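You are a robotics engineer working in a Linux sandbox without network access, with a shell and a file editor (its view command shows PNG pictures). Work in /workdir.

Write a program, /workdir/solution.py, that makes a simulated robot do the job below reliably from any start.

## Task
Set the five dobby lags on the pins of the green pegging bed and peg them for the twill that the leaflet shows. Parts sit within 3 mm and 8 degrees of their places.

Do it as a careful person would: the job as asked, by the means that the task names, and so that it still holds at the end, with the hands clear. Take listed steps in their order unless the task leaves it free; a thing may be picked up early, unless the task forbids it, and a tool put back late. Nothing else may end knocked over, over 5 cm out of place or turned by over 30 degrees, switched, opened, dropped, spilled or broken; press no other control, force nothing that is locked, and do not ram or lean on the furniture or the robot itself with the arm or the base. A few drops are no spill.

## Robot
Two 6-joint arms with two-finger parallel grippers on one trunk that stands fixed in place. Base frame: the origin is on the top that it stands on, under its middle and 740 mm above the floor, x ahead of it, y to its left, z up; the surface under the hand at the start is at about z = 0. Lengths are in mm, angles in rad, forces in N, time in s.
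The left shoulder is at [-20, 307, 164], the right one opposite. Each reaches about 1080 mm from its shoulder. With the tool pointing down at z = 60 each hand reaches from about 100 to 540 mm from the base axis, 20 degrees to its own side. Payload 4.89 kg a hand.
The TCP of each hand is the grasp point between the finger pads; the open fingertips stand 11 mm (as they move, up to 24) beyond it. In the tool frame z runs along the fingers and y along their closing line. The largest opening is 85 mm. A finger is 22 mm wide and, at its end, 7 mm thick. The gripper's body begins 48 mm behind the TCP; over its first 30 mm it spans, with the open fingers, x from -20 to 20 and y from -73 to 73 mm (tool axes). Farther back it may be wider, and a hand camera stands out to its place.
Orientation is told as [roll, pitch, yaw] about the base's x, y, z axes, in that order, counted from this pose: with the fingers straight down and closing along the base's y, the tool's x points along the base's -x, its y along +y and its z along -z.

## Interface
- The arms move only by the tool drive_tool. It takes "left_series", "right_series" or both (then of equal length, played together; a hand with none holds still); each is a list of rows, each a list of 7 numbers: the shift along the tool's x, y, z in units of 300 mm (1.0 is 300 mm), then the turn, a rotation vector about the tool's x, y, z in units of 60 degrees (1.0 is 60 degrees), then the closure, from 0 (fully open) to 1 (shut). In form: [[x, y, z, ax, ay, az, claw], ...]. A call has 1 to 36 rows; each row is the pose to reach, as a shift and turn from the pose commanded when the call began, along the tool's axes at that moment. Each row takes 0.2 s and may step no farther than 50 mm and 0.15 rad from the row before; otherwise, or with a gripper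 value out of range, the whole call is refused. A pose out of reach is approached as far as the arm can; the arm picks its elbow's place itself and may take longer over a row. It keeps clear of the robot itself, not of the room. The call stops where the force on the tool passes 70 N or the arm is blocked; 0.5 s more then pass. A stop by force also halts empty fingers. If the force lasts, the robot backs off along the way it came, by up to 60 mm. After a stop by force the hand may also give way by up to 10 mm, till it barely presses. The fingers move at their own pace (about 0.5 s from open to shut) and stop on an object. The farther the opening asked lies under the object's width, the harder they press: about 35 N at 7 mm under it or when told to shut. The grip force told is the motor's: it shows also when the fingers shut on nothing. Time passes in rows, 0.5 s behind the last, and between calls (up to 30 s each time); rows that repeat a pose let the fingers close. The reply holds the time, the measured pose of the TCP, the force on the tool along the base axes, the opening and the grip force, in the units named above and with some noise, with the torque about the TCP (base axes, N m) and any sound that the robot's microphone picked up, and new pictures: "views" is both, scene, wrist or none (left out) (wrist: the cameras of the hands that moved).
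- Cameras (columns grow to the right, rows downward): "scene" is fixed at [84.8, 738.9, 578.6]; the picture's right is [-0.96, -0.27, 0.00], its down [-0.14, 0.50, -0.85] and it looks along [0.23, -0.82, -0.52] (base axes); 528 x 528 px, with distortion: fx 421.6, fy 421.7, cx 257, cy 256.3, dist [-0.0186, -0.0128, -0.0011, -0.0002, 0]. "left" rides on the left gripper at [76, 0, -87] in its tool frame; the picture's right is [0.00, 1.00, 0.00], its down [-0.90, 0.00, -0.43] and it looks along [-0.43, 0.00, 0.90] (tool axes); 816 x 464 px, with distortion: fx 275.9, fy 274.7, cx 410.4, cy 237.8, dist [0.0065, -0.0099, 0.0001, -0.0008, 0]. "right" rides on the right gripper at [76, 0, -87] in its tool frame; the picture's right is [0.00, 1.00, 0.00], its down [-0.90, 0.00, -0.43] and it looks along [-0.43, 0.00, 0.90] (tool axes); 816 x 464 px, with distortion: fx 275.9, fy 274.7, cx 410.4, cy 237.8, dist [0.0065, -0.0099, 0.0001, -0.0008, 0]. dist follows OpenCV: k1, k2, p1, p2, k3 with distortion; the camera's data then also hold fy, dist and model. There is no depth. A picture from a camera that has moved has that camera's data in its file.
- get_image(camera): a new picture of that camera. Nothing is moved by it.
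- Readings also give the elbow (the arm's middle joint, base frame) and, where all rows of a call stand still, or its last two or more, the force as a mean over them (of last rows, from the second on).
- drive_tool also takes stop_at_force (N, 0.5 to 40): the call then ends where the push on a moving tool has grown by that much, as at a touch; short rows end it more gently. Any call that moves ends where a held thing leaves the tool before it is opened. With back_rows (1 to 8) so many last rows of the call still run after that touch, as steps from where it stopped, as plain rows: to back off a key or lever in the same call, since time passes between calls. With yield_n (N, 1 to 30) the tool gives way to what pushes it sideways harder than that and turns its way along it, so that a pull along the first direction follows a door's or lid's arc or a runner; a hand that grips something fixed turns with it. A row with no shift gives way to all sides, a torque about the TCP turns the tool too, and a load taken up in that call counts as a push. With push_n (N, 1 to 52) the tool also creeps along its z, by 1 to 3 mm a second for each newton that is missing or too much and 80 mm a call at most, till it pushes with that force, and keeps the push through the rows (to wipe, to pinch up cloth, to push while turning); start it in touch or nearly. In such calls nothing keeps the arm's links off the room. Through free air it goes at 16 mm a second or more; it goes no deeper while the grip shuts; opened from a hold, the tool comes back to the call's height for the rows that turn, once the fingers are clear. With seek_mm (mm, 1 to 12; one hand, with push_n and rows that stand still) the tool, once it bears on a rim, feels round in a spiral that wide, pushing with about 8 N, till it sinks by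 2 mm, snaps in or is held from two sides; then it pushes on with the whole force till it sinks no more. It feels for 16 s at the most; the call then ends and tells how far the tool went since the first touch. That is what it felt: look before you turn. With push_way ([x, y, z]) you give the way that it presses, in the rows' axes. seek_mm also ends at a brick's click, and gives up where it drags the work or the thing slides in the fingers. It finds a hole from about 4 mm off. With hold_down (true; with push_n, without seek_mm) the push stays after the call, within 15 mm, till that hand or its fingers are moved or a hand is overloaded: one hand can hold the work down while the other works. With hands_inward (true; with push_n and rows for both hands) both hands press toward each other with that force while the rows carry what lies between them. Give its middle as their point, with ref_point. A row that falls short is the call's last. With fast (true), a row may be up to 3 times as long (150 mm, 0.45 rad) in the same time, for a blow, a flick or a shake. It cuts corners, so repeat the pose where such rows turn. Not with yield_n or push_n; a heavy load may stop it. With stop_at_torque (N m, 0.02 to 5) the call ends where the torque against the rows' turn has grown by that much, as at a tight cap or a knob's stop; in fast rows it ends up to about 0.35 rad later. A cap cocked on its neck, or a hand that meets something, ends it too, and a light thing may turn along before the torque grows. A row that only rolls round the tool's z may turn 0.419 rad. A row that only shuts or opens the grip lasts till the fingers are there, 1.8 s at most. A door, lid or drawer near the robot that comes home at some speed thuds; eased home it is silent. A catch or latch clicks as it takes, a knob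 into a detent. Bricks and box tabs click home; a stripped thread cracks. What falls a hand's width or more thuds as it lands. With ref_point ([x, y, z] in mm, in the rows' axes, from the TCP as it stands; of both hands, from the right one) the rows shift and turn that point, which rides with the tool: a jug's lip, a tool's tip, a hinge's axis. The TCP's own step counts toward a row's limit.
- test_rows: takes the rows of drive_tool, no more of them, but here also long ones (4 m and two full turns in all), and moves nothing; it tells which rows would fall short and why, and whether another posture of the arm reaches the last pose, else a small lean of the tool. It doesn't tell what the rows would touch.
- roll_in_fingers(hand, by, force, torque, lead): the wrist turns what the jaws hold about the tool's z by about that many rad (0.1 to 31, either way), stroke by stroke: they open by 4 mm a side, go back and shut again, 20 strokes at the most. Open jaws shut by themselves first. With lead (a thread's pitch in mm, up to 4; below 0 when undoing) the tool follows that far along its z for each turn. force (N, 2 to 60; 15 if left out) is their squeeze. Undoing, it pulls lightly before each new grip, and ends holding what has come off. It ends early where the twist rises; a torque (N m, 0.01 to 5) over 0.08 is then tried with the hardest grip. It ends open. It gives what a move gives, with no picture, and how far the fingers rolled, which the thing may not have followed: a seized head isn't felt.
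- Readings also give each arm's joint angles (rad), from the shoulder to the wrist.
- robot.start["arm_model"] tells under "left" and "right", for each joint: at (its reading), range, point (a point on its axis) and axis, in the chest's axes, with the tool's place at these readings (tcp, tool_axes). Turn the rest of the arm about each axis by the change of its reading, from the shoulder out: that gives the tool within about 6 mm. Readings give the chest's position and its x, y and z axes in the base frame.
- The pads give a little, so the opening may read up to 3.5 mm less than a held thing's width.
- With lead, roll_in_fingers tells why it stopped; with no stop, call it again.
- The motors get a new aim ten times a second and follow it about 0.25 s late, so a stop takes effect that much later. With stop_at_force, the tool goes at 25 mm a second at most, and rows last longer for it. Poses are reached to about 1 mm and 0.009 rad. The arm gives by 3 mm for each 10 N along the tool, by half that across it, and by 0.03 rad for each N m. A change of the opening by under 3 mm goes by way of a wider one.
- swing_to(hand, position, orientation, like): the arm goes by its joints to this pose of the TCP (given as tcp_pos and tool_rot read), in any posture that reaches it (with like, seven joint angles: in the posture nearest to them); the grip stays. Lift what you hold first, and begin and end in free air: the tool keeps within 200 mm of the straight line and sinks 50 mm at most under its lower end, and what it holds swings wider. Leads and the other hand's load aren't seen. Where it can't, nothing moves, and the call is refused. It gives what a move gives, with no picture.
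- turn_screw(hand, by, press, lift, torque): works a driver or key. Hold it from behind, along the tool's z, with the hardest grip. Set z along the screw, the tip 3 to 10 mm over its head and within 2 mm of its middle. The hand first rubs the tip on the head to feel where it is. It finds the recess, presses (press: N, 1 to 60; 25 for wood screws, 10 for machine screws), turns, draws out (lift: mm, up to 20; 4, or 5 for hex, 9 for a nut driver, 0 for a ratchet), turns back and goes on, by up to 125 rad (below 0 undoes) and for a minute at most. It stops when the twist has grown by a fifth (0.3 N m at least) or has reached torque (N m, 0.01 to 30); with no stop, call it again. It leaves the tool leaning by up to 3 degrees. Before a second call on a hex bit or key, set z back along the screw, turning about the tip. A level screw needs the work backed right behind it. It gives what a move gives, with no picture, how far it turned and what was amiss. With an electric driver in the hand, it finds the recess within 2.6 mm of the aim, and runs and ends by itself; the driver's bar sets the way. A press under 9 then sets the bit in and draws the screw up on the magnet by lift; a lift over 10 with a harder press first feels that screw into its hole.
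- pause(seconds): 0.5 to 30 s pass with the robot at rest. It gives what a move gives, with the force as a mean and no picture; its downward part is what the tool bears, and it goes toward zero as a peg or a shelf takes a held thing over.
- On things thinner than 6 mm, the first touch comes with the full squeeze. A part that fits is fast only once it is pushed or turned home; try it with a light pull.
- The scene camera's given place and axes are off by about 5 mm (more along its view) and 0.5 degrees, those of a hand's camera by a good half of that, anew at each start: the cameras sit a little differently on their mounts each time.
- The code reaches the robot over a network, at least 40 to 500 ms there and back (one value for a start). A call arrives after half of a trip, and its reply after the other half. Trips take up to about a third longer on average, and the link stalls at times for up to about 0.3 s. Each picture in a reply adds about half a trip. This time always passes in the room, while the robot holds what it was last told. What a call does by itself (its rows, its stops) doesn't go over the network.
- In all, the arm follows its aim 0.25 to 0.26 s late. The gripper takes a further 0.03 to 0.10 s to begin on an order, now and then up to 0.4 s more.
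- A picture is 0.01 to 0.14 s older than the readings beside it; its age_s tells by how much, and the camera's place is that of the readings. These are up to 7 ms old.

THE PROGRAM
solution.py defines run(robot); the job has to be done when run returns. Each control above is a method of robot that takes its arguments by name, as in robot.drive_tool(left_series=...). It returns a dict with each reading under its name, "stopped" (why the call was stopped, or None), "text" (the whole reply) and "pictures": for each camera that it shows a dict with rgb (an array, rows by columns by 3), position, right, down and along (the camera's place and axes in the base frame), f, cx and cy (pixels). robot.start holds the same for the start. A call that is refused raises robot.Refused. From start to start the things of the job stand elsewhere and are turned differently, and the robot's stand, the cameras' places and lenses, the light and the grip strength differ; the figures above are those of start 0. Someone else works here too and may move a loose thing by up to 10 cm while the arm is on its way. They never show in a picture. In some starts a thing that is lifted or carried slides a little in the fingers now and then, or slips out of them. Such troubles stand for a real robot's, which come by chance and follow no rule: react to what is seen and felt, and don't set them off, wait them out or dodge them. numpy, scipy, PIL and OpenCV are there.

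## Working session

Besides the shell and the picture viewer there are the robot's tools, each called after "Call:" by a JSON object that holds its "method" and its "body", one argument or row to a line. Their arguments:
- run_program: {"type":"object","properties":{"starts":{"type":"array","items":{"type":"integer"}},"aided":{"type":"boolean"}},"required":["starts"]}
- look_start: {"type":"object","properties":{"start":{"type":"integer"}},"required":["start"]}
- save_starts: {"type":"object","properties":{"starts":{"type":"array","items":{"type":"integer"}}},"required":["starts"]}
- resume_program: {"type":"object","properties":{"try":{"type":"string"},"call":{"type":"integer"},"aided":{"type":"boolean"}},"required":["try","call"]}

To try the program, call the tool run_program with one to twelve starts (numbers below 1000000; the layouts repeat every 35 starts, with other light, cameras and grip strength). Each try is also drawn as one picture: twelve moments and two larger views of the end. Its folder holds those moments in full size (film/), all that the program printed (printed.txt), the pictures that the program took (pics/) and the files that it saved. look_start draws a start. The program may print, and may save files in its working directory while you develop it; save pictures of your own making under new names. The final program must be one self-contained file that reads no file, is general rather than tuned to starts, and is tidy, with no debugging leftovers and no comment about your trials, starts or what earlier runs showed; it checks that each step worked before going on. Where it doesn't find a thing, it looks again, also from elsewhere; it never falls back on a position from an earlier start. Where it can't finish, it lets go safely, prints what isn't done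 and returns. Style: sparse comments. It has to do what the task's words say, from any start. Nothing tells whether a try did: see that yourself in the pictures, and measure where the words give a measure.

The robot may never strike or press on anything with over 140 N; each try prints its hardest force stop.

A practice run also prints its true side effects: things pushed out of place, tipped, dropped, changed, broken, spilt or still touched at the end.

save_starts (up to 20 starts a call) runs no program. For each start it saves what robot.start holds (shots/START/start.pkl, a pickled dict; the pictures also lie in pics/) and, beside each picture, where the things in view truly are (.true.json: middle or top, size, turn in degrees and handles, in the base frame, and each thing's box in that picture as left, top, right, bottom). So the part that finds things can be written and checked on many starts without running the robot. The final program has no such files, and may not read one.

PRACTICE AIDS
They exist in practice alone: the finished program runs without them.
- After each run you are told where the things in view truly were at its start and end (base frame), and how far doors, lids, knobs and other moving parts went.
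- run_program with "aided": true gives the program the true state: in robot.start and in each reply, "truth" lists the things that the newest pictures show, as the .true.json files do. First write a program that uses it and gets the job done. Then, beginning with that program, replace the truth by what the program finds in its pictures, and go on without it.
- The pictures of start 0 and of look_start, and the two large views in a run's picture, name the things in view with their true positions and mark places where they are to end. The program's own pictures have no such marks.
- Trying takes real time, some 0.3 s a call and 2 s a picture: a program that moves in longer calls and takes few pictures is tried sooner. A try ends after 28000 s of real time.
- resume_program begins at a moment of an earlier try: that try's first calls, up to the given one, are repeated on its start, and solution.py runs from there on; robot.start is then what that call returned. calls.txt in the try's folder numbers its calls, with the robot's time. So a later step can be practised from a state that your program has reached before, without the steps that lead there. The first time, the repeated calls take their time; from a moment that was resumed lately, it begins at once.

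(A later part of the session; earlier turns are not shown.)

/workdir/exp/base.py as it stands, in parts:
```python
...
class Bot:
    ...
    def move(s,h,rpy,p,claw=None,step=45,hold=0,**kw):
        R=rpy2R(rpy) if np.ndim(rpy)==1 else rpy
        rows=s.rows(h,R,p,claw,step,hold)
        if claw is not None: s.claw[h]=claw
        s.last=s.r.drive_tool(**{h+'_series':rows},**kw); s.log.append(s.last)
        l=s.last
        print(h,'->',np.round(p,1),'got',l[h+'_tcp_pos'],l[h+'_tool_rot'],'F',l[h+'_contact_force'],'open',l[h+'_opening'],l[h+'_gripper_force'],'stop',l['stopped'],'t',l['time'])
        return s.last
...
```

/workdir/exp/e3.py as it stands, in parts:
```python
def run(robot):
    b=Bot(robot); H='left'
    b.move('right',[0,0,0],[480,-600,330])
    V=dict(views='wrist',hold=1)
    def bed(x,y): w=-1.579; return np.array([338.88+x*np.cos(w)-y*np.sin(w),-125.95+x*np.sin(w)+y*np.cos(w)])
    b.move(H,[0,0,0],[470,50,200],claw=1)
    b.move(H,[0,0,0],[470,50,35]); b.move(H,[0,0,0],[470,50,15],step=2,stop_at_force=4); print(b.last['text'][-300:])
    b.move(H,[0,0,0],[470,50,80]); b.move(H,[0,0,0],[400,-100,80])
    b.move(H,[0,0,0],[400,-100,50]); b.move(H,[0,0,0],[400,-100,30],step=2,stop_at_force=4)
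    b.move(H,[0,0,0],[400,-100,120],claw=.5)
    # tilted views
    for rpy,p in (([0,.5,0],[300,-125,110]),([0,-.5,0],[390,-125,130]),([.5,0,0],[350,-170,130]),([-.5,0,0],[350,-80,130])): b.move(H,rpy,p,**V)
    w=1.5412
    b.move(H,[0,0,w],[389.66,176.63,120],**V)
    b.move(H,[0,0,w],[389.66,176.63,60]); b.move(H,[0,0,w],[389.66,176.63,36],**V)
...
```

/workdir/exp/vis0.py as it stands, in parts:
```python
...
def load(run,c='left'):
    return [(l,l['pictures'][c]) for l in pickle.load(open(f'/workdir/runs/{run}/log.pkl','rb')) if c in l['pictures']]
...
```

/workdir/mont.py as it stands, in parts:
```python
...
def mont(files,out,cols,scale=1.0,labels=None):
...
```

View /workdir/tmp/m.png

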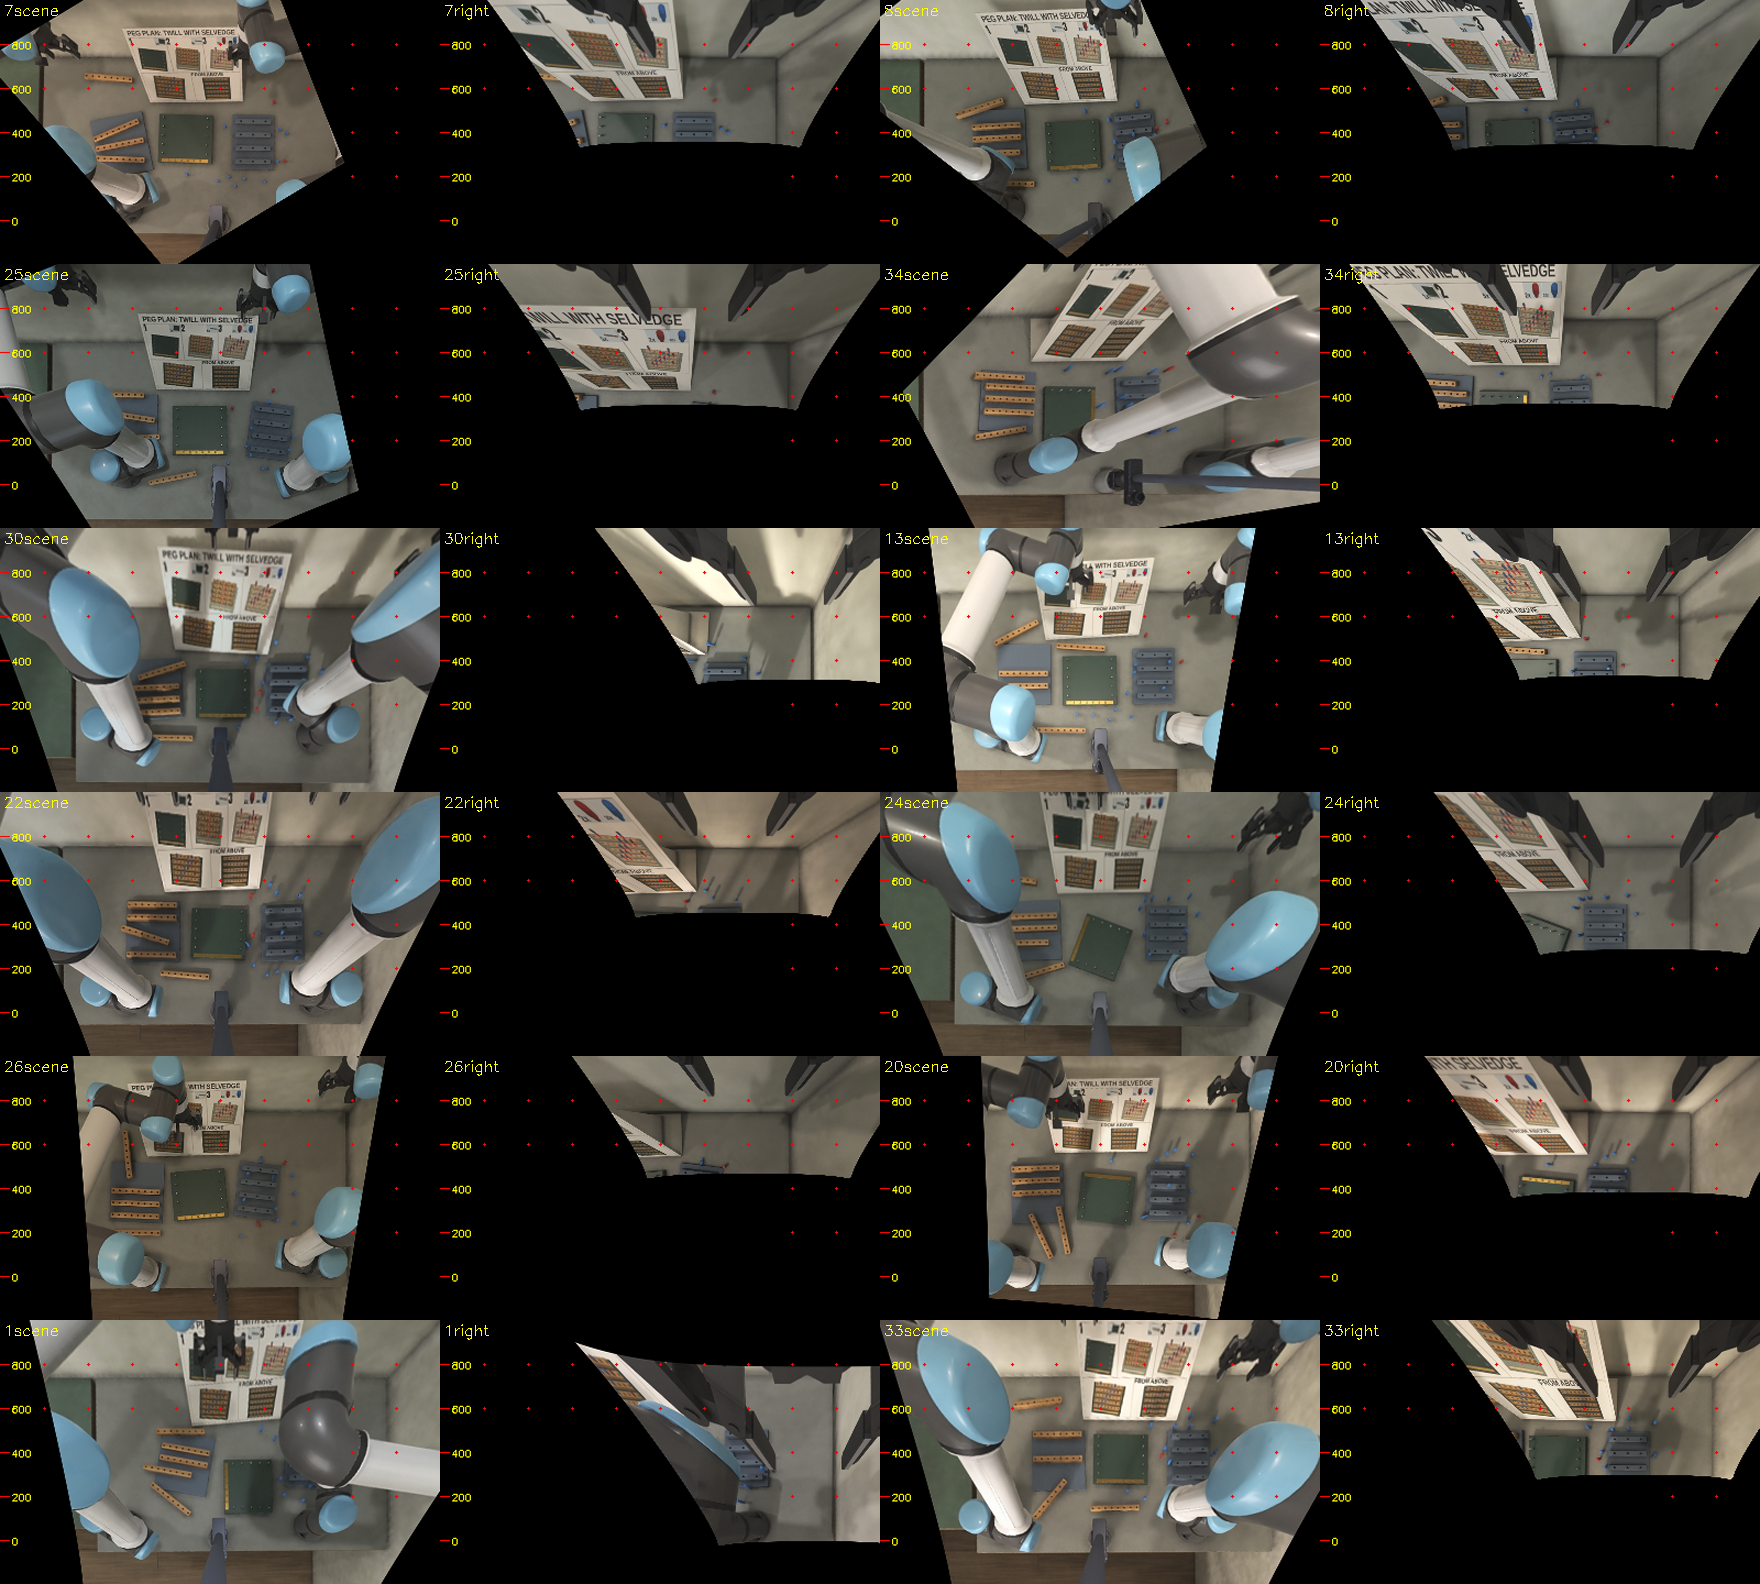

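```bash
mkdir -p /workdir/src; cd /workdir; cat > src/a_geom.py <<'E'
"""Sets five dobby lags on the pegging bed and pegs them as the leaflet shows.

Lengths are in mm, angles in rad, poses are 4 x 4 matrices in the base frame.
"""
from dataclasses import dataclass, field
from functools import lru_cache
from itertools import product

import cv2
import numpy as np
from scipy.optimize import least_squares, minimize
from scipy.spatial.transform import Rotation

X, Y, Z = np.eye(3)
HANDS = ("left", "right")
SIDE = {"left": 1, "right": -1}


class Trouble(Exception):
    """A step did not work."""


# ---------------------------------------------------------------- geometry

def pose(p=(0, 0, 0), rpy=(0, 0, 0)):
    T = np.eye(4)
    T[:3, :3] = Rotation.from_euler("xyz", rpy).as_matrix()
    T[:3, 3] = p
    return T


def frame(p, x, z):
    """The pose at p with the axis z, and its x axis as near to x as may be."""
    z = unit(z)
    y = unit(np.cross(z, x))
    T = np.eye(4)
    T[:3] = np.stack([np.cross(y, z), y, z, p], 1)
    return T


def nudge(d):
    T = np.eye(4)
    T[:3, :3] = cv2.Rodrigues(np.array(d[3:6], float))[0]
    T[:3, 3] = d[:3]
    return T


def shifted(T, by):
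    T = T.copy()
    T[..., :3, 3] += by
    return T


def apply(T, points):
    return np.asarray(points, float) @ np.swapaxes(T[..., :3, :3], -1, -2) + T[..., None, :3, 3]


def norm(v):
    return np.linalg.norm(v, axis=-1)


def unit(v):
    return np.asarray(v, float) / (norm(v)[..., None] + 1e-12)


def dot(a, b):
    return (a * b).sum(-1)


def apart(A, B):
    """The distance and the angle between two poses."""
    cos = (np.einsum("...ij,...ij->...", A[..., :3, :3], B[..., :3, :3]) - 1) / 2
    return norm(A[..., :3, 3] - B[..., :3, 3]), np.arccos(np.clip(cos, -1, 1))


def corners(low, high):
    return np.array(list(product(*zip(low, high))), float)


def skin(low, high, step):
    """Points on the faces of a box."""
    axes = [np.linspace(a, b, int(np.ceil((b - a) / step)) + 1) for a, b in zip(low, high)]
    points = np.array(list(product(*axes)))
    return points[((points == low) | (points == high)).any(1)]


def segment_distance(a, b, c, d):
    u, v, w = b - a, d - c, a - c
    uu, uv, vv, uw, vw = dot(u, u), dot(u, v), dot(v, v), dot(u, w), dot(v, w)
    s = np.clip((uv * vw - vv * uw) / (uu * vv - uv * uv + 1e-6), 0, 1)
    t = np.clip((uv * s + vw) / (vv + 1e-9), 0, 1)
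    s = np.clip((uv * t - uw) / (uu + 1e-9), 0, 1)
    return norm(w + s[..., None] * u - t[..., None] * v)


class Solid:
    """A box, grown all round by a radius."""

    def __init__(self, T, low, high, radius=0.0):
        self.T = T @ pose(np.add(low, high) / 2)
        self.half, self.radius = np.subtract(high, low) / 2, radius

    def distance(self, points):
        d = np.abs((points - self.T[:3, 3]) @ self.T[:3, :3]) - self.half
        return norm(np.maximum(d, 0)) + np.minimum(d.max(-1), 0) - self.radius


# ---------------------------------------------------------------- the robot's shape

TOOL_DOWN = pose(rpy=(0, np.pi, 0))
UPPER_ARM, FOREARM, OFFSET, WRIST, TOOL = 425, 392, 134, 100, 242
JOINT_LOW = np.array([-2.9, -1.6, 0.2, -1.05, 0.3, -2.99])
JOINT_HIGH = np.array([2.9, 1.9, 2.82, 4.7, 2.84, 2.99])
LINKS = dict(base=75, shoulder=60, housing=60, upper=50, elbow=55, fore=38, wrist1=40, wrist2=40,
             wrist3=40, knuckles=22, link_a=20, link_b=20, finger_a=12, finger_b=12, camera=20, plug=20)
RADII = np.array(list(LINKS.values()), float)
GRIPPER = list(LINKS)[9:]
TRUNK = (np.array([[-12.0, 0, 0], [-3, 0, 130]]), np.array([[-12.0, 0, 60], [-215, 0, 1000]]),
         np.array([77.0, 25]))
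SELF_GAPS = np.array([
    (list(LINKS).index(a), list(LINKS).index(b), gap) for some, others, gap in (
        (GRIPPER + ["wrist3"], ["base", "shoulder", "housing", "upper"], 30),
        (GRIPPER, ["fore", "elbow"], 39),
        (["wrist2"], ["shoulder", "housing", "upper"], 45),
        (["wrist1"], ["base", "shoulder", "housing"], 38)) for a in some for b in others]).T


def tool_pose(p, rpy=(0, 0, 0)):
    return pose(p, rpy) @ TOOL_DOWN


def shoulder(hand):
    return np.array([60.0, 420 * SIDE[hand], 164])


def arm_plane(hand, azimuth):
    c, s = np.cos(azimuth)[..., None], np.sin(azimuth)[..., None]
    return c * X + s * Y, SIDE[hand] * (s * X - c * Y)


def forward(hand, q):
    """The tool's poses and the ends of the links for joint angles q."""
    def toward(angle):
        return np.sin(angle)[..., None] * out + np.cos(angle)[..., None] * Z

    out, across = arm_plane(hand, -SIDE[hand] * q[..., 0])
    base = shoulder(hand) + 0 * out
    elbow = base + UPPER_ARM * toward(q[..., 1])
    end = elbow + FOREARM * toward(q[..., 1] + q[..., 2])
    pitch = q[..., 1] + q[..., 2] - q[..., 3]
    axis5 = toward(pitch + np.pi / 2)
    wrist = end + OFFSET * across + WRIST * axis5
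    z = np.cos(q[..., 4:5]) * across - np.sin(q[..., 4:5]) * toward(pitch)
    x = SIDE[hand] * np.sin(q[..., 5:]) * np.cross(z, axis5) - np.cos(q[..., 5:]) * axis5
    T = np.tile(np.eye(4), q.shape[:-1] + (1, 1))
    T[..., :3, :] = np.stack([x, np.cross(z, x), z, wrist + TOOL * z], -1)
    arm = np.stack([base - 164 * Z, base - 70 * Z, base - 60 * Z, base + 20 * Z,
                    base + 40 * across, base + 155 * across,
                    base + 138 * across, 0.06 * base + 0.94 * elbow + 138 * across,
                    elbow + 27 * across, elbow + 147 * across, elbow + 7 * across, end + 7 * across,
                    end - 13 * across, end + 127 * across, wrist - 120 * axis5, wrist], -2)
    tool = apply(T, [(0, 0, -262), (0, 0, -125), (0, -55, -85), (0, 55, -85), (0, -58, -85), (0, -58, -45),
                     (0, 58, -85), (0, 58, -45), (0, -49, -30), (0, -49, 2), (0, 49, -30), (0, 49, 2),
                     (40, 0, -115), (82, 0, -100), (-40, 0, -112), (-40, 0, -90)])
    ends = np.concatenate([arm, tool], -2)
    return T, ends[..., 0::2, :], ends[..., 1::2, :]


def inverse(hand, T):
    """Joint angles of the elbow-up posture; NaN where there are none."""
    x, z = T[..., :3, 0], T[..., :3, 2]
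    d = T[..., :3, 3] - TOOL * z - shoulder(hand)
    with np.errstate(invalid="ignore"):
        azimuth = np.arctan2(d[..., 1], d[..., 0]) + SIDE[hand] * np.arcsin(OFFSET / norm(d[..., :2]))
        out, across = arm_plane(hand, azimuth)
        pitch = np.arctan2(-dot(z, out), -z[..., 2])
        axis5 = np.cos(pitch)[..., None] * out - np.sin(pitch)[..., None] * Z
        end = d - WRIST * axis5
        r, h = dot(end, out), end[..., 2]
        bend = np.arccos((r * r + h * h - UPPER_ARM ** 2 - FOREARM ** 2) / (2 * UPPER_ARM * FOREARM))
        lift = np.arctan2(r, h) - np.arctan2(FOREARM * np.sin(bend), UPPER_ARM + FOREARM * np.cos(bend))
        q = np.stack([-SIDE[hand] * azimuth, lift, bend, lift + bend - pitch, np.arccos(dot(z, across)),
                      np.arctan2(SIDE[hand] * dot(x, np.cross(z, axis5)), -dot(x, axis5))], -1)
        return np.where(((q > JOINT_LOW) & (q < JOINT_HIGH)).all(-1)[..., None], q, np.nan)


def link_gap(one, other):
    """The least gap between two arms, each given by the ends of its links."""
    d = segment_distance(one[0][..., None, :], one[1][..., None, :],
                         other[0][..., None, :, :], other[1][..., None, :, :])
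    return (d - RADII[:, None] - RADII).min((-1, -2))


def fingertip(opening):
    """How far the fingertips stand beyond the TCP."""
    return float(np.interp(opening, [0, 24, 42, 64, 85], [24, 23.7, 21.7, 17.5, 11]))


def gripper_boxes(opening):
    """Boxes round the gripper in the tool frame; the first six make up the fingers."""
    tip, y = fingertip(opening), opening / 2
    finger = [((-8.5, y, tip - 2.5), (8.5, y + 7, tip)), ((-11, y, tip - 6), (11, y + 7, tip - 2.5)),
              ((-11, y, tip - 38), (11, y + 14, tip - 6))]
    links = [((-14, y, tip - 50), (14, y + 24, tip - 38)), ((-19, 0, -62), (19, y + 34, tip - 50)),
             ((-19, 0, -100), (19, 62 + y / 3, -55))]

    def both(boxes):
        return boxes + [((a[0], -b[1], a[2]), (b[0], -a[1], b[2])) for a, b in boxes]

    return both(finger) + both(links) + [
        ((-30, -38, -100), (30, 38, -50)), ((-38, -38, -150), (38, 38, -90)),
        ((-55, -18, -122), (-30, 18, -78)), ((38, -25, -122), (100, 25, -80))]


@lru_cache(None)
def gripper_points(opening, step):
    return np.vstack([skin(*box, step if k < 6 else 2 * step + 2)
                      for k, box in enumerate(gripper_boxes(opening))])
E
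cat > src/b_view.py <<'E'


# ---------------------------------------------------------------- pictures

class Camera:
    """What is learnt about one camera: its error on the mount and its colour cast."""

    def __init__(self):
        self.error = np.eye(4)
        self.cast = np.ones(3, np.float32)


class View:
    """One picture without distortion, and what the robot hides in it."""

    def __init__(self, name, reply, camera):
        picture = reply["pictures"][name]
        self.name, self.camera = name, camera
        self.f = np.array([picture["f"], picture.get("fy", picture["f"])])
        self.centre = np.array([picture["cx"], picture["cy"]])
        K = np.array([[self.f[0], 0, self.centre[0]], [0, self.f[1], self.centre[1]], [0, 0, 1]])
        self.size = picture["rgb"].shape[1::-1]
        maps = cv2.initUndistortRectifyMap(K, np.array(picture.get("dist", np.zeros(5)), float), None, K,
                                           self.size, cv2.CV_32FC1)
        self.raw = cv2.remap(picture["rgb"], *maps, cv2.INTER_CUBIC, borderMode=cv2.BORDER_REPLICATE)
        self.given = frame(picture["position"], picture["right"], picture["along"])
        self.links = [forward(h, joints(reply, h))[1:] for h in HANDS]
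        if name in HANDS:
            self.tool, self.opening = measured_pose(reply, name), reply[name + "_opening"]
        self.cache = {}

    @property
    def T(self):
        return self.given @ self.camera.error

    def project(self, points, T=None):
        T = self.T if T is None else T
        v = (points - T[:3, 3]) @ T[:3, :3]
        return v[..., :2] / np.maximum(v[..., 2:], 1) * self.f + self.centre

    def rays(self, pixels):
        xy = (pixels - self.centre) / self.f
        return np.concatenate([xy, np.ones_like(xy[..., :1])], -1) @ self.T[:3, :3].T

    def on_plane(self, pixels, z):
        rays, eye = self.rays(pixels), self.T[:3, 3]
        return eye + rays * (z - eye[2]) / np.minimum(rays[..., 2:], -1e-3)

    def free(self, leaflet=None):
        """1 where the view is blocked neither by the robot nor by the leaflet."""
        key = ("free", leaflet is None)
        if key not in self.cache:
            w, h = self.size
            grid = np.stack(np.meshgrid(np.arange(2.5, w, 6), np.arange(2.5, h, 6)), -1)
            eye, rays = self.T[:3, 3], unit(self.rays(grid))
            free = np.ones(grid.shape[:2], bool)
            capsules = list(zip(*TRUNK[:2], (50, 20)))
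            for hand, ends in zip(HANDS, self.links):
                capsules += list(zip(*ends, RADII + 8))[:8 if hand == self.name else None]
            far = eye + rays * (eye[2] / np.maximum(-rays[..., 2:], 0.1))
            for a, b, radius in capsules:
                free &= segment_distance(eye, far, a, b) > radius
            mask = cv2.resize(free.astype(np.uint8), None, fx=6, fy=6,
                              interpolation=cv2.INTER_NEAREST)[:h, :w].copy()
            mask = cv2.copyMakeBorder(mask, 0, h - mask.shape[0], 0, w - mask.shape[1], cv2.BORDER_REPLICATE)
            if self.name in HANDS:
                for box in gripper_boxes(self.opening)[:-3]:
                    self.fill(mask, apply(self.tool, skin(*box, 200)), 0, rim=3)
            if leaflet is not None:
                for piece in leaflet_pieces(leaflet):
                    self.fill(mask, piece, 0)
            mask[:2] = mask[-2:] = mask[:, :2] = mask[:, -2:] = 0
            self.cache[key] = mask.astype(np.float32)
        return self.cache[key]

    def fill(self, image, points, value, rim=0, origin=(0, 0)):
        """Paints the convex hull of the points that lie before the camera."""
        points = points[(points - self.T[:3, 3]) @ self.T[:3, 2] > 8]
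        if len(points) > 2:
            hull = cv2.convexHull(np.round((self.project(points) - origin) * 8).astype(np.int32))
            cv2.fillConvexPoly(image, hull, value, shift=3)
            if rim:
                cv2.polylines(image, [hull], True, value, 2 * rim, shift=3)

    @property
    def rgb(self):
        return self.raw / self.camera.cast

    def layer(self, colour):
        key = (colour, self.camera.cast.tobytes())
        if key not in self.cache:
            self.cache[key] = likeness(cv2.GaussianBlur(self.rgb, (0, 0), 0.7), colour)
        return self.cache[key]

    def sample(self, image, points):
        return sample(image, self.project(points))


def sample(image, pixels):
    flat = np.clip(pixels.reshape(-1, 2), -9, 9999).astype(np.float32)
    padded = np.resize(flat, (len(flat) // 1024 + 1, 1024, 2))
    values = cv2.remap(image, padded, None, cv2.INTER_LINEAR).reshape((-1,) + image.shape[2:])
    return values[:len(flat)].reshape(pixels.shape[:-1] + image.shape[2:])


def joints(reply, hand):
    return np.delete(np.array(reply[hand + "_joint angles"], float), 2)


def measured_pose(reply, hand):
    return tool_pose(reply[hand + "_tcp_pos"], reply[hand + "_tool_rot"])


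def ramp(x, low, high):
    return np.clip((x - low) / (high - low), 0, 1)


def likeness(rgb, colour):
    """How much each pixel is of that colour, from 0 to 1; the bench counts as grey."""
    r, g, b = np.moveaxis(np.log(rgb + 8), -1, 0)
    if colour == "paper":
        return b
E
cat > src/c_leaflet.py <<'E'


# ---------------------------------------------------------------- the leaflet
# Its frame lies on the bench under the middle of its lower edge, with x pointing behind it.

SHEET = pose((0, 0, 2)) @ frame((0, 0, 0), -Y, (-np.sin(1.053), 0, np.cos(1.053)))
SHEET_WIDTH, SHEET_HEIGHT = 420, 301
DARK_PANELS = ([(44, 13), (159, 13), (159, 116), (44, 116)],
               [(-156, 127), (-31, 113), (-47, 14), (-172, 28)],
               [(-178, 236), (-79, 225), (-92, 145), (-192, 157)],
               [(-38, 234), (50, 220), (40, 145), (-51, 156)])


def leaflet_pieces(leaflet):
    for a, b in product(range(-216, 216, 72), range(-6, 306, 78)):
        yield apply(leaflet @ SHEET, corners((a, b, 0), (a + 72, b + 78, 0)))


def sheet_samples(step):
    """Points on the sheet, and 1 where it is paper or 0 where a picture is printed."""
    points = np.array(list(product(np.arange(-200, 201, step), np.arange(5, 245, step), [0.0])))
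    inside = np.array([[cv2.pointPolygonTest(np.float32(panel), (float(a), float(b)), True)
                        for panel in DARK_PANELS] for a, b, _ in points]).max(1)
    keep = (points[:, 0] < 70) | (points[:, 1] < 120)
    return apply(SHEET, points[keep]), ramp(inside[keep], 2, -2)


def leaflet_match(views, places, step, blur):
    """For each of the places (x, y, yaw), how well the sheet's pattern fits the views."""
    points, paper = sheet_samples(step)
    layers = [(v, cv2.GaussianBlur(v.layer("paper"), (0, 0), blur), v.free()) for v in views]

    def match(places):
        c, s = np.cos(places[:, 2:]), np.sin(places[:, 2:])
        world = np.stack([places[:, :1] + c * points[:, 0] - s * points[:, 1],
                          places[:, 1:2] + s * points[:, 0] + c * points[:, 1], points[:, 2] + 0 * c], -1)
        total, weight = 0, 0.3
        for view, light, free in layers:
            pixels = view.project(world)
            w, a = sample(free, pixels), sample(light, pixels)
            n = w.sum(1, keepdims=True) + 1e-6
            a, b = a - dot(w, a)[:, None] / n, paper - dot(w, paper)[:, None] / n
            share = n[:, 0] / len(points)
            total += share * dot(w * a, b) / np.sqrt((dot(w * a, a) + 0.02 * n[:, 0]) * dot(w * b, b) + 1e-6)
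            weight += share
        return total / weight

    scores = np.concatenate([match(chunk) for chunk in np.array_split(places, len(places) // 2000 + 1)])
    best = minimize(lambda p: -match(p[None])[0], places[scores.argmax()], method="Nelder-Mead", options=dict(
        initial_simplex=places[scores.argmax()] + np.vstack([np.zeros(3), np.diag([4, 4, 0.03])]), xatol=0.05))
    return best.x, -best.fun


def find_leaflet(views, near=None):
    if near is None:
        places = np.array(list(product(range(330, 700, 10), range(-400, 401, 12), np.arange(-0.36, 0.37, 0.09))))
        place = leaflet_match(views, places, 21, 2.5)[0]
    else:
        place = np.array([near[0, 3], near[1, 3], np.arctan2(near[1, 0], near[0, 0])])
    (x, y, yaw), score = leaflet_match(views, place[None], 5, 1.0)
    return pose((x, y, 0), (0, 0, yaw)), score
E
cat > build.py <<'E'
import glob,sys
src=''.join(open(f).read() for f in sorted(glob.glob('/workdir/src/*.py')))
open('/workdir/sol.py','w').write(src)
if len(sys.argv)>1:
    extra=''.join('\n\n'+open(f).read() for f in sys.argv[1:] if f!='final')
    open('/workdir/solution.py','w').write(src+extra)
E
python3 build.py; cat > tmp/t9.py <<'E'
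import sys,pickle,time; sys.path[:0]=['.']
from sol import *; from mont import mont
ims=[]
for s in range(35):
    d=pickle.load(open(f'shots/{s}/start.pkl','rb')); t=time.time()
    V=[View(c,d,Camera()) for c in ('scene','left','right')]
    L,sc=find_leaflet(V); print(s,np.round(L[:2,3]),round(np.degrees(np.arctan2(L[1,0],L[0,0])),1),round(sc,2),round(time.time()-t,1),np.round(apart(forward('left',joints(d,'left'))[0],measured_pose(d,'left')),3),flush=True)
    if s in(0,1,9,34):
        for v in V: ims.append((v.raw*(.4+.6*v.free(L)[...,None]))[...,::-1].astype(np.uint8))
mont(ims,'tmp/m.png',3,.6)
E
python3 tmp/t9.py
```

```text
0 [ 549. -122.] 0.1 0.68 3.3 [0.63 0.  ]
1 [534. -84.] 4.6 0.7 2.7 [0.664 0.002]
2 [ 549. -108.] 0.5 0.62 2.6 [0.342 0.   ]
3 [ 537. -124.] -0.5 0.79 2.7 [0.293 0.   ]
4 [ 539. -117.] -1.5 0.75 2.7 [0.377 0.   ]
5 [ 546. -122.] -0.8 0.78 2.7 [0.377 0.   ]
6 [523.  19.] -2.2 0.72 2.6 [0.287 0.   ]
7 [544. 105.] 1.4 0.76 2.7 [0.199 0.   ]
8 [542. 134.] 1.7 0.75 2.6 [0.636 0.   ]
9 [549. -33.] 1.7 0.68 2.6 [0.785 0.   ]
10 [543.  -2.] 1.5 0.73 2.8 [0.602 0.   ]
11 [550.   3.] 1.6 0.78 2.7 [0.746 0.   ]
12 [546. -38.] 1.4 0.69 2.7 [0.429 0.   ]
13 [492.  30.] 2.9 0.68 1.7 [0.938 0.001]
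14 [546. -35.] 1.1 0.74 1.5 [0.48 0.  ]
15 [545.  -1.] -0.6 0.77 1.6 [0.906 0.002]
16 [541. -49.] 1.2 0.68 1.6 [0.275 0.002]
17 [492. -28.] 0.5 0.71 1.6 [0.305 0.   ]
18 [ 527. -107.] -0.6 0.77 1.6 [0.386 0.   ]
19 [533. -70.] -1.6 0.71 1.6 [0.762 0.003]
20 [557.  -3.] 0.5 0.73 1.5 [0.826 0.002]
21 [537.   4.] -1.7 0.78 1.7 [0.792 0.   ]
22 [546.  41.] 1.4 0.72 2.1 [0.589 0.002]
23 [491. -68.] 2.8 0.79 2.2 [0.634 0.001]
24 [549. -18.] 1.1 0.76 2.2 [0.588 0.001]
25 [428.  77.] -0.8 0.8 2.2 [1.152 0.003]
26 [547. 113.] 0.3 0.69 2.2 [0.606 0.001]
27 [472.  20.] -1.8 0.77 2.2 [0.477 0.002]
28 [ 540. -108.] -0.3 0.8 2.2 [0.777 0.001]
29 [ 551. -109.] -0.3 0.77 2.1 [0.628 0.   ]
30 [435.  -4.] -2.8 0.72 2.1 [0.73  0.002]
31 [542.   1.] -0.9 0.78 2.1 [0.513 0.001]
32 [490.  45.] 0.2 0.77 2.1 [0.468 0.001]
33 [ 543. -134.] -0.9 0.77 2.2 [1.307 0.002]
34 [541. 117.] 0.4 0.68 1.9 [0.705 0.   ]
```

View /workdir/tmp/m.png

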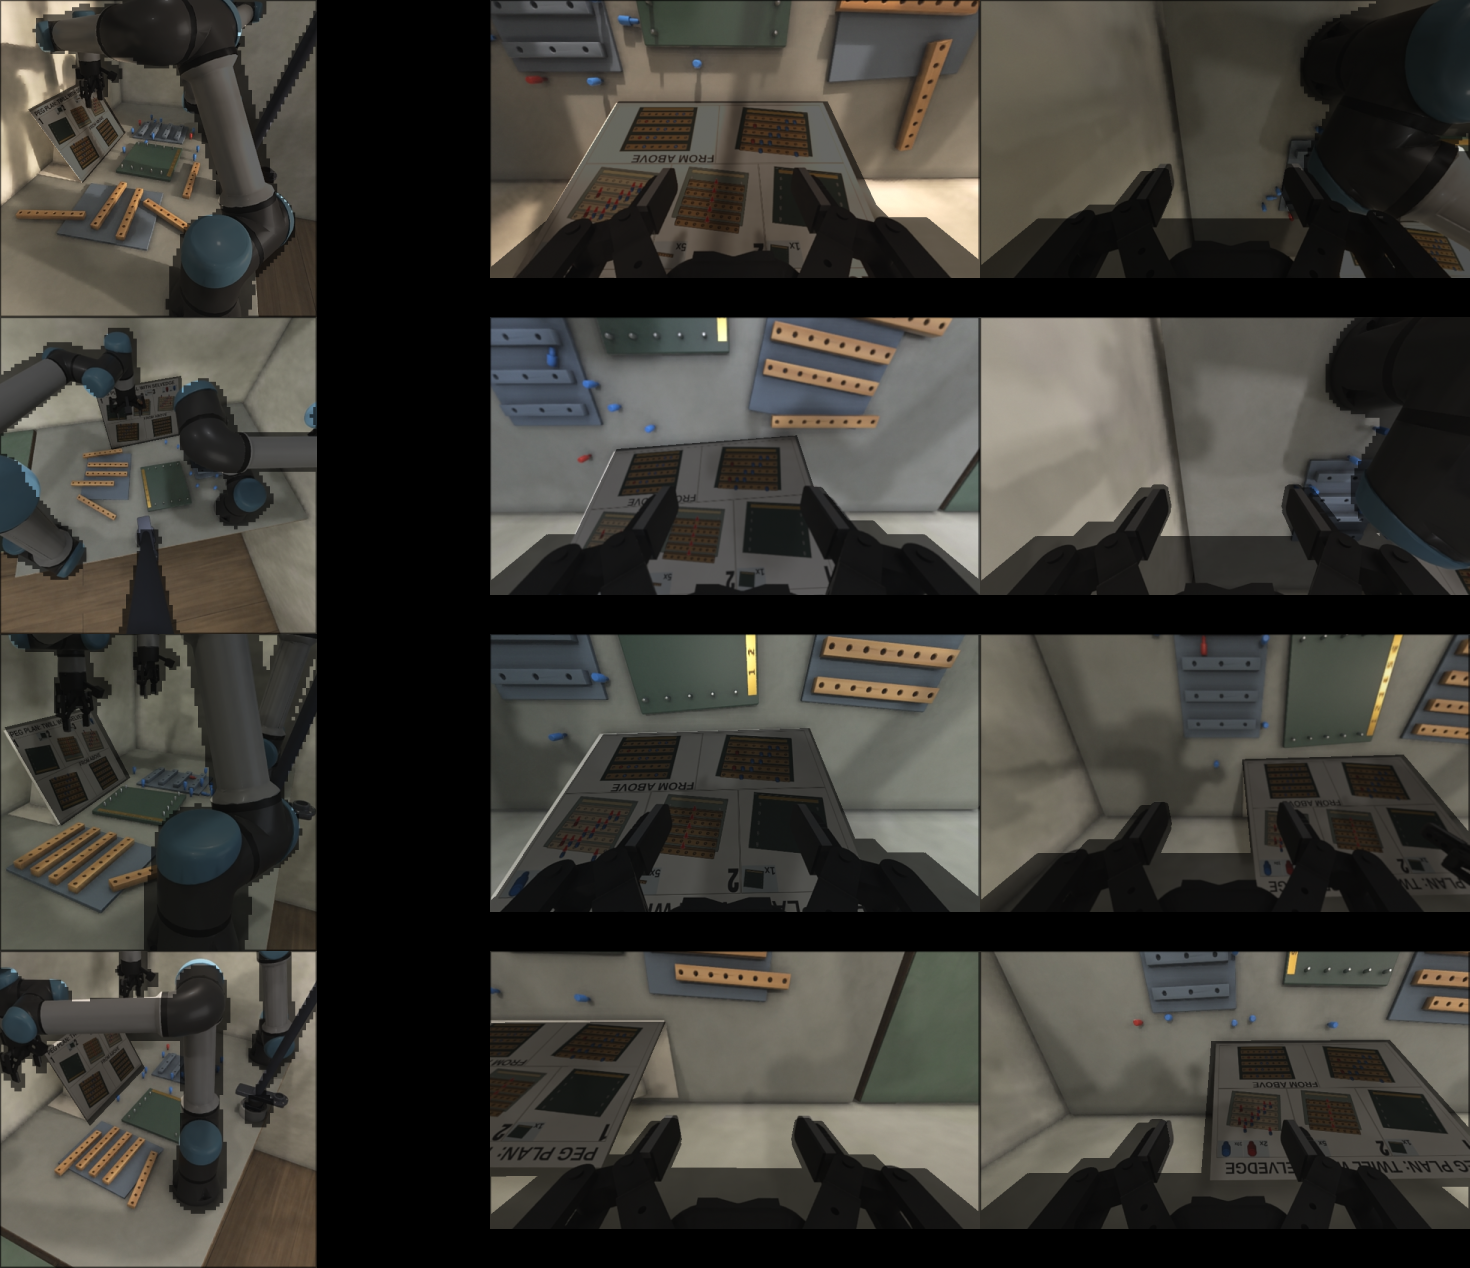

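```bash
cd /workdir; cat > src/m_motion.py <<'E'


# ---------------------------------------------------------------- motion

FLOOR = 57  # all that lies or stands on the bench is lower than this


def other_hand(hand):
    return HANDS[hand == "left"]


def half_space(axis, at):
    """Everything beyond the plane where axis . point = at."""
    return Solid(frame(axis * at, np.roll(axis, 1), axis), (-4000, -4000, 0), (4000, 4000, 4000))


def room_solids(leaflet, side_wall=None):
    """The leaflet with its stand, the wall behind it and the wall to the right."""
    if leaflet is None:
        return [Solid(pose(), (380, -700, 0), (900, 700, 280)), half_space(X, 630), half_space(-Y, 500)]
    half = SHEET_WIDTH / 2
    return [Solid(leaflet @ SHEET, (-half, -20, -90), (half, SHEET_HEIGHT, 0)),
            Solid(leaflet, (80, -half, 0), (200, half, 130)), half_space(X, leaflet[0, 3] + 195),
            half_space(-Y, 600 - leaflet[1, 3] if side_wall is None else -side_wall)]


def straight(A, B, step=42):
    """Poses from A (left out) to B along a line."""
    length, angle = apart(A, B)
    share = np.linspace(0, 1, int(max(length / step, angle / 0.12)) + 2)[1:, None]
    T = np.tile(A, (len(share), 1, 1))
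    turn = Rotation.from_matrix(A[:3, :3].T @ B[:3, :3]).as_rotvec()
    T[:, :3, :3] = A[:3, :3] @ Rotation.from_rotvec(share * turn).as_matrix()
    return shifted(T, share * (B - A)[:3, 3])


class Arm:
    """One arm: its commanded pose, its grip, and paths that keep clear of the room."""

    def __init__(self, bot, hand):
        self.bot, self.hand = bot, hand
        self.aim = self.pose
        self.claw = 0.0
        self.load = None

    @property
    def pose(self):
        return measured_pose(self.bot.reply, self.hand)

    @property
    def opening(self):
        return self.bot.reply[self.hand + "_opening"]

    @property
    def force(self):
        return np.array(self.bot.reply[self.hand + "_contact_force"])

    @property
    def joints(self):
        return joints(self.bot.reply, self.hand)

    @property
    def links(self):
        return forward(self.hand, self.joints)[1:]

    @property
    def other(self):
        return self.bot.arms[other_hand(self.hand)]

    def gaps(self, q, opening=85, load=None, other=None):
        """Room to spare at the joint angles q: to itself, the trunk, each solid, the other arm, the floor.

        A load is a capsule in the tool frame: its two ends and its radius.
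        """
        T, a, b = forward(self.hand, q)
        i, j, gap = SELF_GAPS
        own = segment_distance(a[:, i], b[:, i], a[:, j], b[:, j]) - RADII[i] - RADII[j] - gap
        trunk = segment_distance(a[:, 2:, None], b[:, 2:, None], *TRUNK[:2]) - RADII[2:, None] - TRUNK[2] - 6
        share = np.linspace(0, 1, 7)[:, None]
        points = [(a[:, 3:9, None] * share + b[:, 3:9, None] * (1 - share)).reshape(len(q), -1, 3),
                  apply(T, gripper_points(10 * round(opening / 10), 16))]
        radii = [np.repeat(RADII[3:9] + 8, 7), np.zeros(points[1].shape[1])]
        own, trunk = own.min(1), trunk.min((1, 2))
        across = np.full(len(q), 99.0) if other is None else link_gap((a, b), other) - 38
        if load is not None:
            points.append(apply(T, load[0] * share + load[1] * (1 - share)))
            radii.append(np.full(7, load[2]))
            c, d = points[2][:, :1], points[2][:, -1:]
            own = np.minimum(own, (segment_distance(a[:, :7], b[:, :7], c, d) - RADII[:7] - load[2]).min(1))
            trunk = np.minimum(trunk, (segment_distance(c, d, *TRUNK[:2]) - (55, 25) - load[2]).min(1))
            if other is not None:
                across = np.minimum(across, (segment_distance(c, d, *other) - RADII - load[2] - 10).min(1))
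        points, radii = np.concatenate(points, 1), np.concatenate(radii)
        solids = [(s.distance(points) - radii).min(1) - 10 for s in self.bot.room]
        return np.stack([own, trunk, *solids, across, (points[..., 2] - radii).min(1) - FLOOR], 1)

    def spare(self, poses, opening=85, load=None, other=None, low=False):
        """The least room to spare at each pose; low poses may lie under the floor of free travel."""
        q = inverse(self.hand, poses)
        ok = ~np.isnan(q).any(1)
        result = np.full(len(poses), -999.0)
        if ok.any():
            result[ok] = self.gaps(q[ok], opening, load, other)[:, :-1 if low else None].min(1)
        return result

    def effort(self, poses, start=None):
        change = inverse(self.hand, poses) - (self.joints if start is None else start)
        return np.nan_to_num(np.abs(change) @ (1.5, 1, 1, 1, 1.5, 0.5), nan=99)

    def leg(self, A, B, by_joints):
        """Twice as many poses from A to B as rows are needed, turning as the joints would."""
        qa, qb = inverse(self.hand, np.array([A, B]), slack=0.06)
        if np.isnan(qa + qb).any():
            return None

        def poses(n):
            share = np.linspace(0, 1, n + 1)[:, None]
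            T = forward(self.hand, qa + share * (qb - qa))[0]
            if not by_joints:
                T[:, :3, 3] = A[:3, 3] + share * (B - A)[:3, 3]
            return T

        trial = poses(16)
        lengths, angles = apart(trial[1:], trial[:-1])
        return poses(2 * int(16 * max(lengths.max() / 44, angles.max() / 0.122) + 1))

    def route(self, goal, other, start=None):
        """Rows from the commanded pose to the goal, or None."""
        start = self.aim if start is None else start
        opening = max(self.opening, 85 * (1 - self.claw))
        ends = inverse(self.hand, np.array([start, goal]), slack=0.06)
        if np.isnan(ends).any():
            return None
        first, last = self.gaps(ends, opening, self.load, other)
        if last[:-1].min() < -1.5:
            return None
        least = np.minimum(0, np.minimum(first, last) - 1)

        def clear(A, B):
            for by_joints in (False, True):
                T = self.leg(A, B, by_joints)
                if T is None:
                    return None
                q = inverse(self.hand, T, slack=0.06)
                if np.abs(np.diff(q, axis=0)).max() < 0.3 and (
                        self.gaps(q, opening, self.load, other) >= least).all():
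                    return T[2::2]
            return None

        def through(*stops):
            legs = []
            for A, B in zip((start,) + stops, stops + (goal,)):
                legs.append(clear(A, B))
                if legs[-1] is None:
                    return None
            return np.concatenate(legs)

        def ways():
            yield ()
            for z in (170, 260, 380):
                high = [shifted(T, Z * max(z - T[2, 3], 0)) for T in (start, goal)]
                yield from ((high[0],), (high[1],), tuple(high))
            random = np.random.default_rng(0)
            for k in range(150):
                hub = ends.mean(0) + random.normal(size=6) * (0.4, 0.25, 0.3, 0.3, 0.2, 0.6)
                hub = forward(self.hand, np.clip(hub, JOINT_LOW, JOINT_HIGH))[0]
                if self.spare(hub[None], opening, self.load, other)[0] > 0:
                    yield (hub,) if k % 2 else (shifted(start, 90 * Z), hub, shifted(goal, 90 * Z))

        return next((rows for rows in (through(*stops) for stops in ways()) if rows is not None), None)

    def parks(self):
        """Poses to wait at, the best first."""
        poses = []
        for reach, z in ((470, 380), (360, 480)):
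            for angle in SIDE[self.hand] * np.radians([22, 8, -6, -19, 45, 70]):
                at = shoulder(self.hand) * (1, 1, 0) + (reach * np.cos(angle), reach * np.sin(angle), z)
                poses.append(tool_pose(at, (0, 0, angle)))
        return np.array(poses)[self.spare(np.array(poses)) > 0]

    def park(self):
        for goal in self.parks():
            if apart(goal, self.aim)[0] < 10:
                return True
            rows = self.route(goal, self.other.links)
            if rows is not None:
                self.drive(rows)
                return True
        return False

    def travel(self, goal, then=(), look=False):
        """Goes to the goal through free air; the other arm makes way for that and for the poses in then."""
        needed = forward(self.hand, inverse(self.hand, np.array([goal, *then]), slack=0.06))[1:]

        def way(other):
            return self.route(goal, other) if (link_gap(needed, other) > 37).all() else None

        rows = way(self.other.links)
        for retreat in (False, True):
            if rows is None and (not retreat or self.park()):
                for park in self.other.parks():
                    found = way(forward(self.other.hand, inverse(self.other.hand, park))[1:])
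                    aside = None if found is None else self.other.route(park, self.links)
                    if aside is not None:
                        self.other.drive(aside)
                        rows = found
                        break
        if rows is None:
            raise Trouble(f"no way for the {self.hand} hand")
        view = self.drive(rows, look=look)
        if apart(self.pose, goal)[0] > 6 or apart(self.pose, goal)[1] > 0.04:
            raise Trouble(f"the {self.hand} hand did not get there: {self.bot.reply['stopped']}")
        return view

    def drive(self, poses, look=False, **options):
        """Runs through the poses, one a row; gives the picture at their end if asked."""
        poses = np.concatenate([poses] + [poses[-1:]] * look)
        while len(poses):
            steps = np.linalg.inv(self.aim) @ poses[:36]
            turns = Rotation.from_matrix(steps[:, :3, :3]).as_rotvec()
            n = next((k for k, turn in enumerate(turns) if norm(turn) > 2), len(steps))
            rows = np.c_[steps[:n, :3, 3] / 300, turns[:n] / (np.pi / 3), np.full(n, self.claw)].tolist()
            if look and n == len(poses):
                options["views"] = "wrist"
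            self.bot.reply = self.bot.robot.drive_tool(**{self.hand + "_series": rows}, **options)
            if not self.follow(poses[n - 1], options):
                return None
            poses = poses[n:]
        return self.bot.view(self.hand, self.bot.reply) if look else None

    def follow(self, target, options):
        """Keeps track of the commanded pose, which the measured one shows only in steps."""
        stopped, pose_now = self.bot.reply["stopped"], self.pose
        pressed = norm(self.force) > 3
        way = (target - self.aim)[:3, 3]
        length, angle = apart(target, pose_now)
        if stopped and "stop_at_force" in options and norm(way) > 1:
            gone = (pose_now[:3, 3] - 0.3 * self.force * pressed - self.aim[:3, 3]) @ unit(way)
            self.aim = shifted(target, unit(way) * (min(gone, norm(way)) - norm(way)))
        elif stopped or "push_n" in options or (not pressed and (length > 4 or angle > 0.03)):
            self.aim = pose_now
            return False
        else:
            error = np.linalg.inv(target) @ pose_now
            gain = 0 if pressed or "stop_at_force" in options else 1
            self.aim = target @ nudge(gain * np.r_[error[:3, 3] * min(0.25 + norm(way) / 800, 0.6),
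                                                   0.2 * Rotation.from_matrix(error[:3, :3]).as_rotvec()])
        return not stopped

    def slide(self, goal, step=42, **options):
        return self.drive(straight(self.aim, goal, step), **options)

    def grip(self, opening, look=False):
        self.claw = 1 - opening / 85
        return self.drive(self.aim[None], look=look)


class Bot:
    def __init__(self, robot):
        self.robot, self.reply = robot, robot.start
        self.cameras = {name: Camera() for name in HANDS + ("scene",)}
        self.room = room_solids(None)
        self.arms = {hand: Arm(self, hand) for hand in HANDS}

    def view(self, name, reply=None):
        if reply is None:
            reply = dict(self.reply, pictures=self.robot.get_image(camera=name)["pictures"])
        return View(name, reply, self.cameras[name])
E
python3 - <<'E'
p='/workdir/src/a_geom.py'; s=open(p).read()
s=s.replace("def inverse(hand, T):","def inverse(hand, T, slack=0.0):").replace("((q > JOINT_LOW) & (q < JOINT_HIGH))","((q > JOINT_LOW - slack) & (q < JOINT_HIGH + slack))").replace("4.7, 2.84, 2.99]","4.7, 2.84, 2.98]").replace("0.3, -2.99]","0.3, -2.98]").replace("1.9, 2.82,","1.89, 2.8,").replace("-1.6, 0.2","-1.59, 0.2")
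open(p,'w').write(s)
E
cat > exp/log.py <<'E'
class Logged:
    def __init__(s,r):
        import pickle
        s.r=r; s.start=r.start; s.Refused=r.Refused; s.f=open('log.pkl','wb'); s.put('start',{},r.start)
    def put(s,n,kw,rep):
        import pickle
        pickle.dump((n,kw,rep),s.f); s.f.flush()
    def __getattr__(s,n):
        def call(**kw):
            rep=getattr(s.r,n)(**kw); s.put(n,kw,rep); return rep
        return call
E
cat > exp/g1.py <<'E'
def look_poses(target, spots, yaws, leans):
    out=[]
    for yaw,lean,spot in product(yaws,leans,spots):
        T=tool_pose((0,0,0),(0,lean,yaw)); out.append(shifted(T,target-T[:3,:3]@spot))
    return np.array(out)
def run(robot):
    robot=Logged(robot); bot=Bot(robot); things={}
    def note():
        for t in bot.reply.get('truth',[]): things[(t['name'],tuple(np.round(np.array(t['centre'])/3)))]=t
    def go(h,T,tag):
        try: bot.arms[h].travel(T,look=True); note(); robot.put('tag',{},tag)
        except Trouble as e: print(tag,h,e,T[:3,3].round(), bot.reply['text'][:200] if 'get there' in str(e) else '')
    def best(h,P,tag):
        a=bot.arms[h]; sp=a.spare(P); 
        if sp.max()<0: print('none',tag,h); return False
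        c=np.where(sp>0,a.effort(P)-np.minimum(sp,20)/40,999); go(h,P[c.argmin()],tag); return True
    note()
    L,sc=find_leaflet([bot.view(c,robot.start) for c in bot.cameras]); bot.room=room_solids(L)
    for h in ('right','left'):
        s=SIDE[h]
        for k,(x,y,z,pt) in enumerate([(420,400,300,-.1),(370,380,270,.45),(290,130,270,.45),(400,110,300,-.1)]):
            P=np.array([tool_pose((x+dx,s*(y-dy),z),(0,pt,0)) for dy in(0,40,80,120,160) for dx in (0,-30,30)]); sp=bot.arms[h].spare(P)
            if sp.max()>0: go(h,P[np.argmax(sp>0)],'survey')
            else: print('no survey',h,k)
        if h=='right': bot.arms[h].park()
    best('left',np.array([L@tool_pose((-70,-100,z),(0,-.7,0)) for z in (170,200)]),'leaflet')
    bed=[t for t in things.values() if 'bed' in t['name']][0]; B=pose((*bed['centre'][:2],0),(0,0,np.radians(bed['yaw']))); yaw=np.radians(bed['yaw'])
    strip=apply(B,[(0,-98,16)])[0]
    lags=[t for t in things.values() if 'lag' in t['name']]; pegs=[t for t in things.values() if 'dobby peg' in t['name']]
    for h in ('left','right'):
        Ps=[]
        for k,(lean,spot) in enumerate([(0,(40,0,80)),(.45,(20,0,70)),(0,(50,30,140)),(-.35,(60,0,90)),(0,(40,-30,80)),(.45,(20,0,70))]):
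            az=(k-2.5)*1.0
            P=look_poses(strip,[np.array(spot)],az+np.array([0,.2,-.2,.4,-.4]),[lean,lean/2,0]); 
            q=bot.arms[h].spare(P)
            if q.max()>0: go(h,P[np.argmax(q>0)],'calib')
            else: print('no calib',h,k)
        odd=sorted(lags,key=lambda t:-t['tilt'])[:2] if h=='left' else sorted(pegs,key=lambda t:-t['tilt']-t['centre'][2]/100)[:3]
        for t in odd:
            for side in(-1,1):
                if h=='left': P=look_poses(np.array(t['centre']),[np.array((40,55*side,110))],np.radians(t['yaw'])+np.array([0,np.pi,.5,-.5,np.pi+.5,np.pi-.5]),[0,.3,-.3])
                else: P=look_poses(np.array(t['centre']),[np.array((35,65*side,80))],np.arange(12)*np.pi/6,[0,.3,-.3])
                best(h,P,('close',t))
        bot.arms[h].park()
    robot.put('things',{},list(things.values())); print(len(lags),len(pegs),bot.reply['time'])
E
python3 build.py exp/log.py exp/g1.py; python3 - <<'E'
import sys,pickle,time; sys.path[:0]=['/workdir']
from sol import *
class R: pass
for s in (0,7,8,30):
    r=R(); r.start=pickle.load(open(f'/workdir/shots/{s}/start.pkl','rb')); b=Bot(r)
    L,sc=find_leaflet([b.view(c,r.start) for c in b.cameras]); b.room=room_solids(L)
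    for h,a in b.arms.items():
        t=time.time(); P=a.parks(); rows=a.route(P[0],a.other.links); print(s,h,len(P),P[0][:3,3].round(),None if rows is None else len(rows),round(time.time()-t,2),a.gaps(a.joints[None],other=a.other.links).round())
E
```

```text
0 left 12 [496. 596. 380.] 16 0.03 [[ 91. 169.  97. 122. 126. 544. 114.  49.]]
0 right 8 [ 496. -596.  380.] 9 0.02 [[ 92. 198. 340. 370. 400. -20. 114.  49.]]
7 left 12 [496. 596. 380.] 4 0.02 [[ 74. 187. 148. 191.  79. 723. 405.  49.]]
7 right 1 [ 504. -267.  380.] 4 0.02 [[ 94. 149. 133. 177. 129.  42. 405.  49.]]
8 left 12 [496. 596. 380.] 7 0.02 [[ 69. 286. 316. 362. 295. 766. 474.  49.]]Traceback (most recent call last):
  File "<stdin>", line 8, in <module>
IndexError: index 0 is out of bounds for axis 0 with size 0
```

```bash
cd /workdir; sed -i 's/half_space(-Y, 600 - leaflet\[1, 3\] if side_wall/half_space(-Y, max(500, 600 - leaflet[1, 3]) if side_wall/; s/\[22, 8, -6, -19, 45, 70\]/[22, 8, -6, -19, -30, 45, 70]/' src/m_motion.py; python3 build.py exp/log.py exp/g1.py
```

```text
(no output)
```

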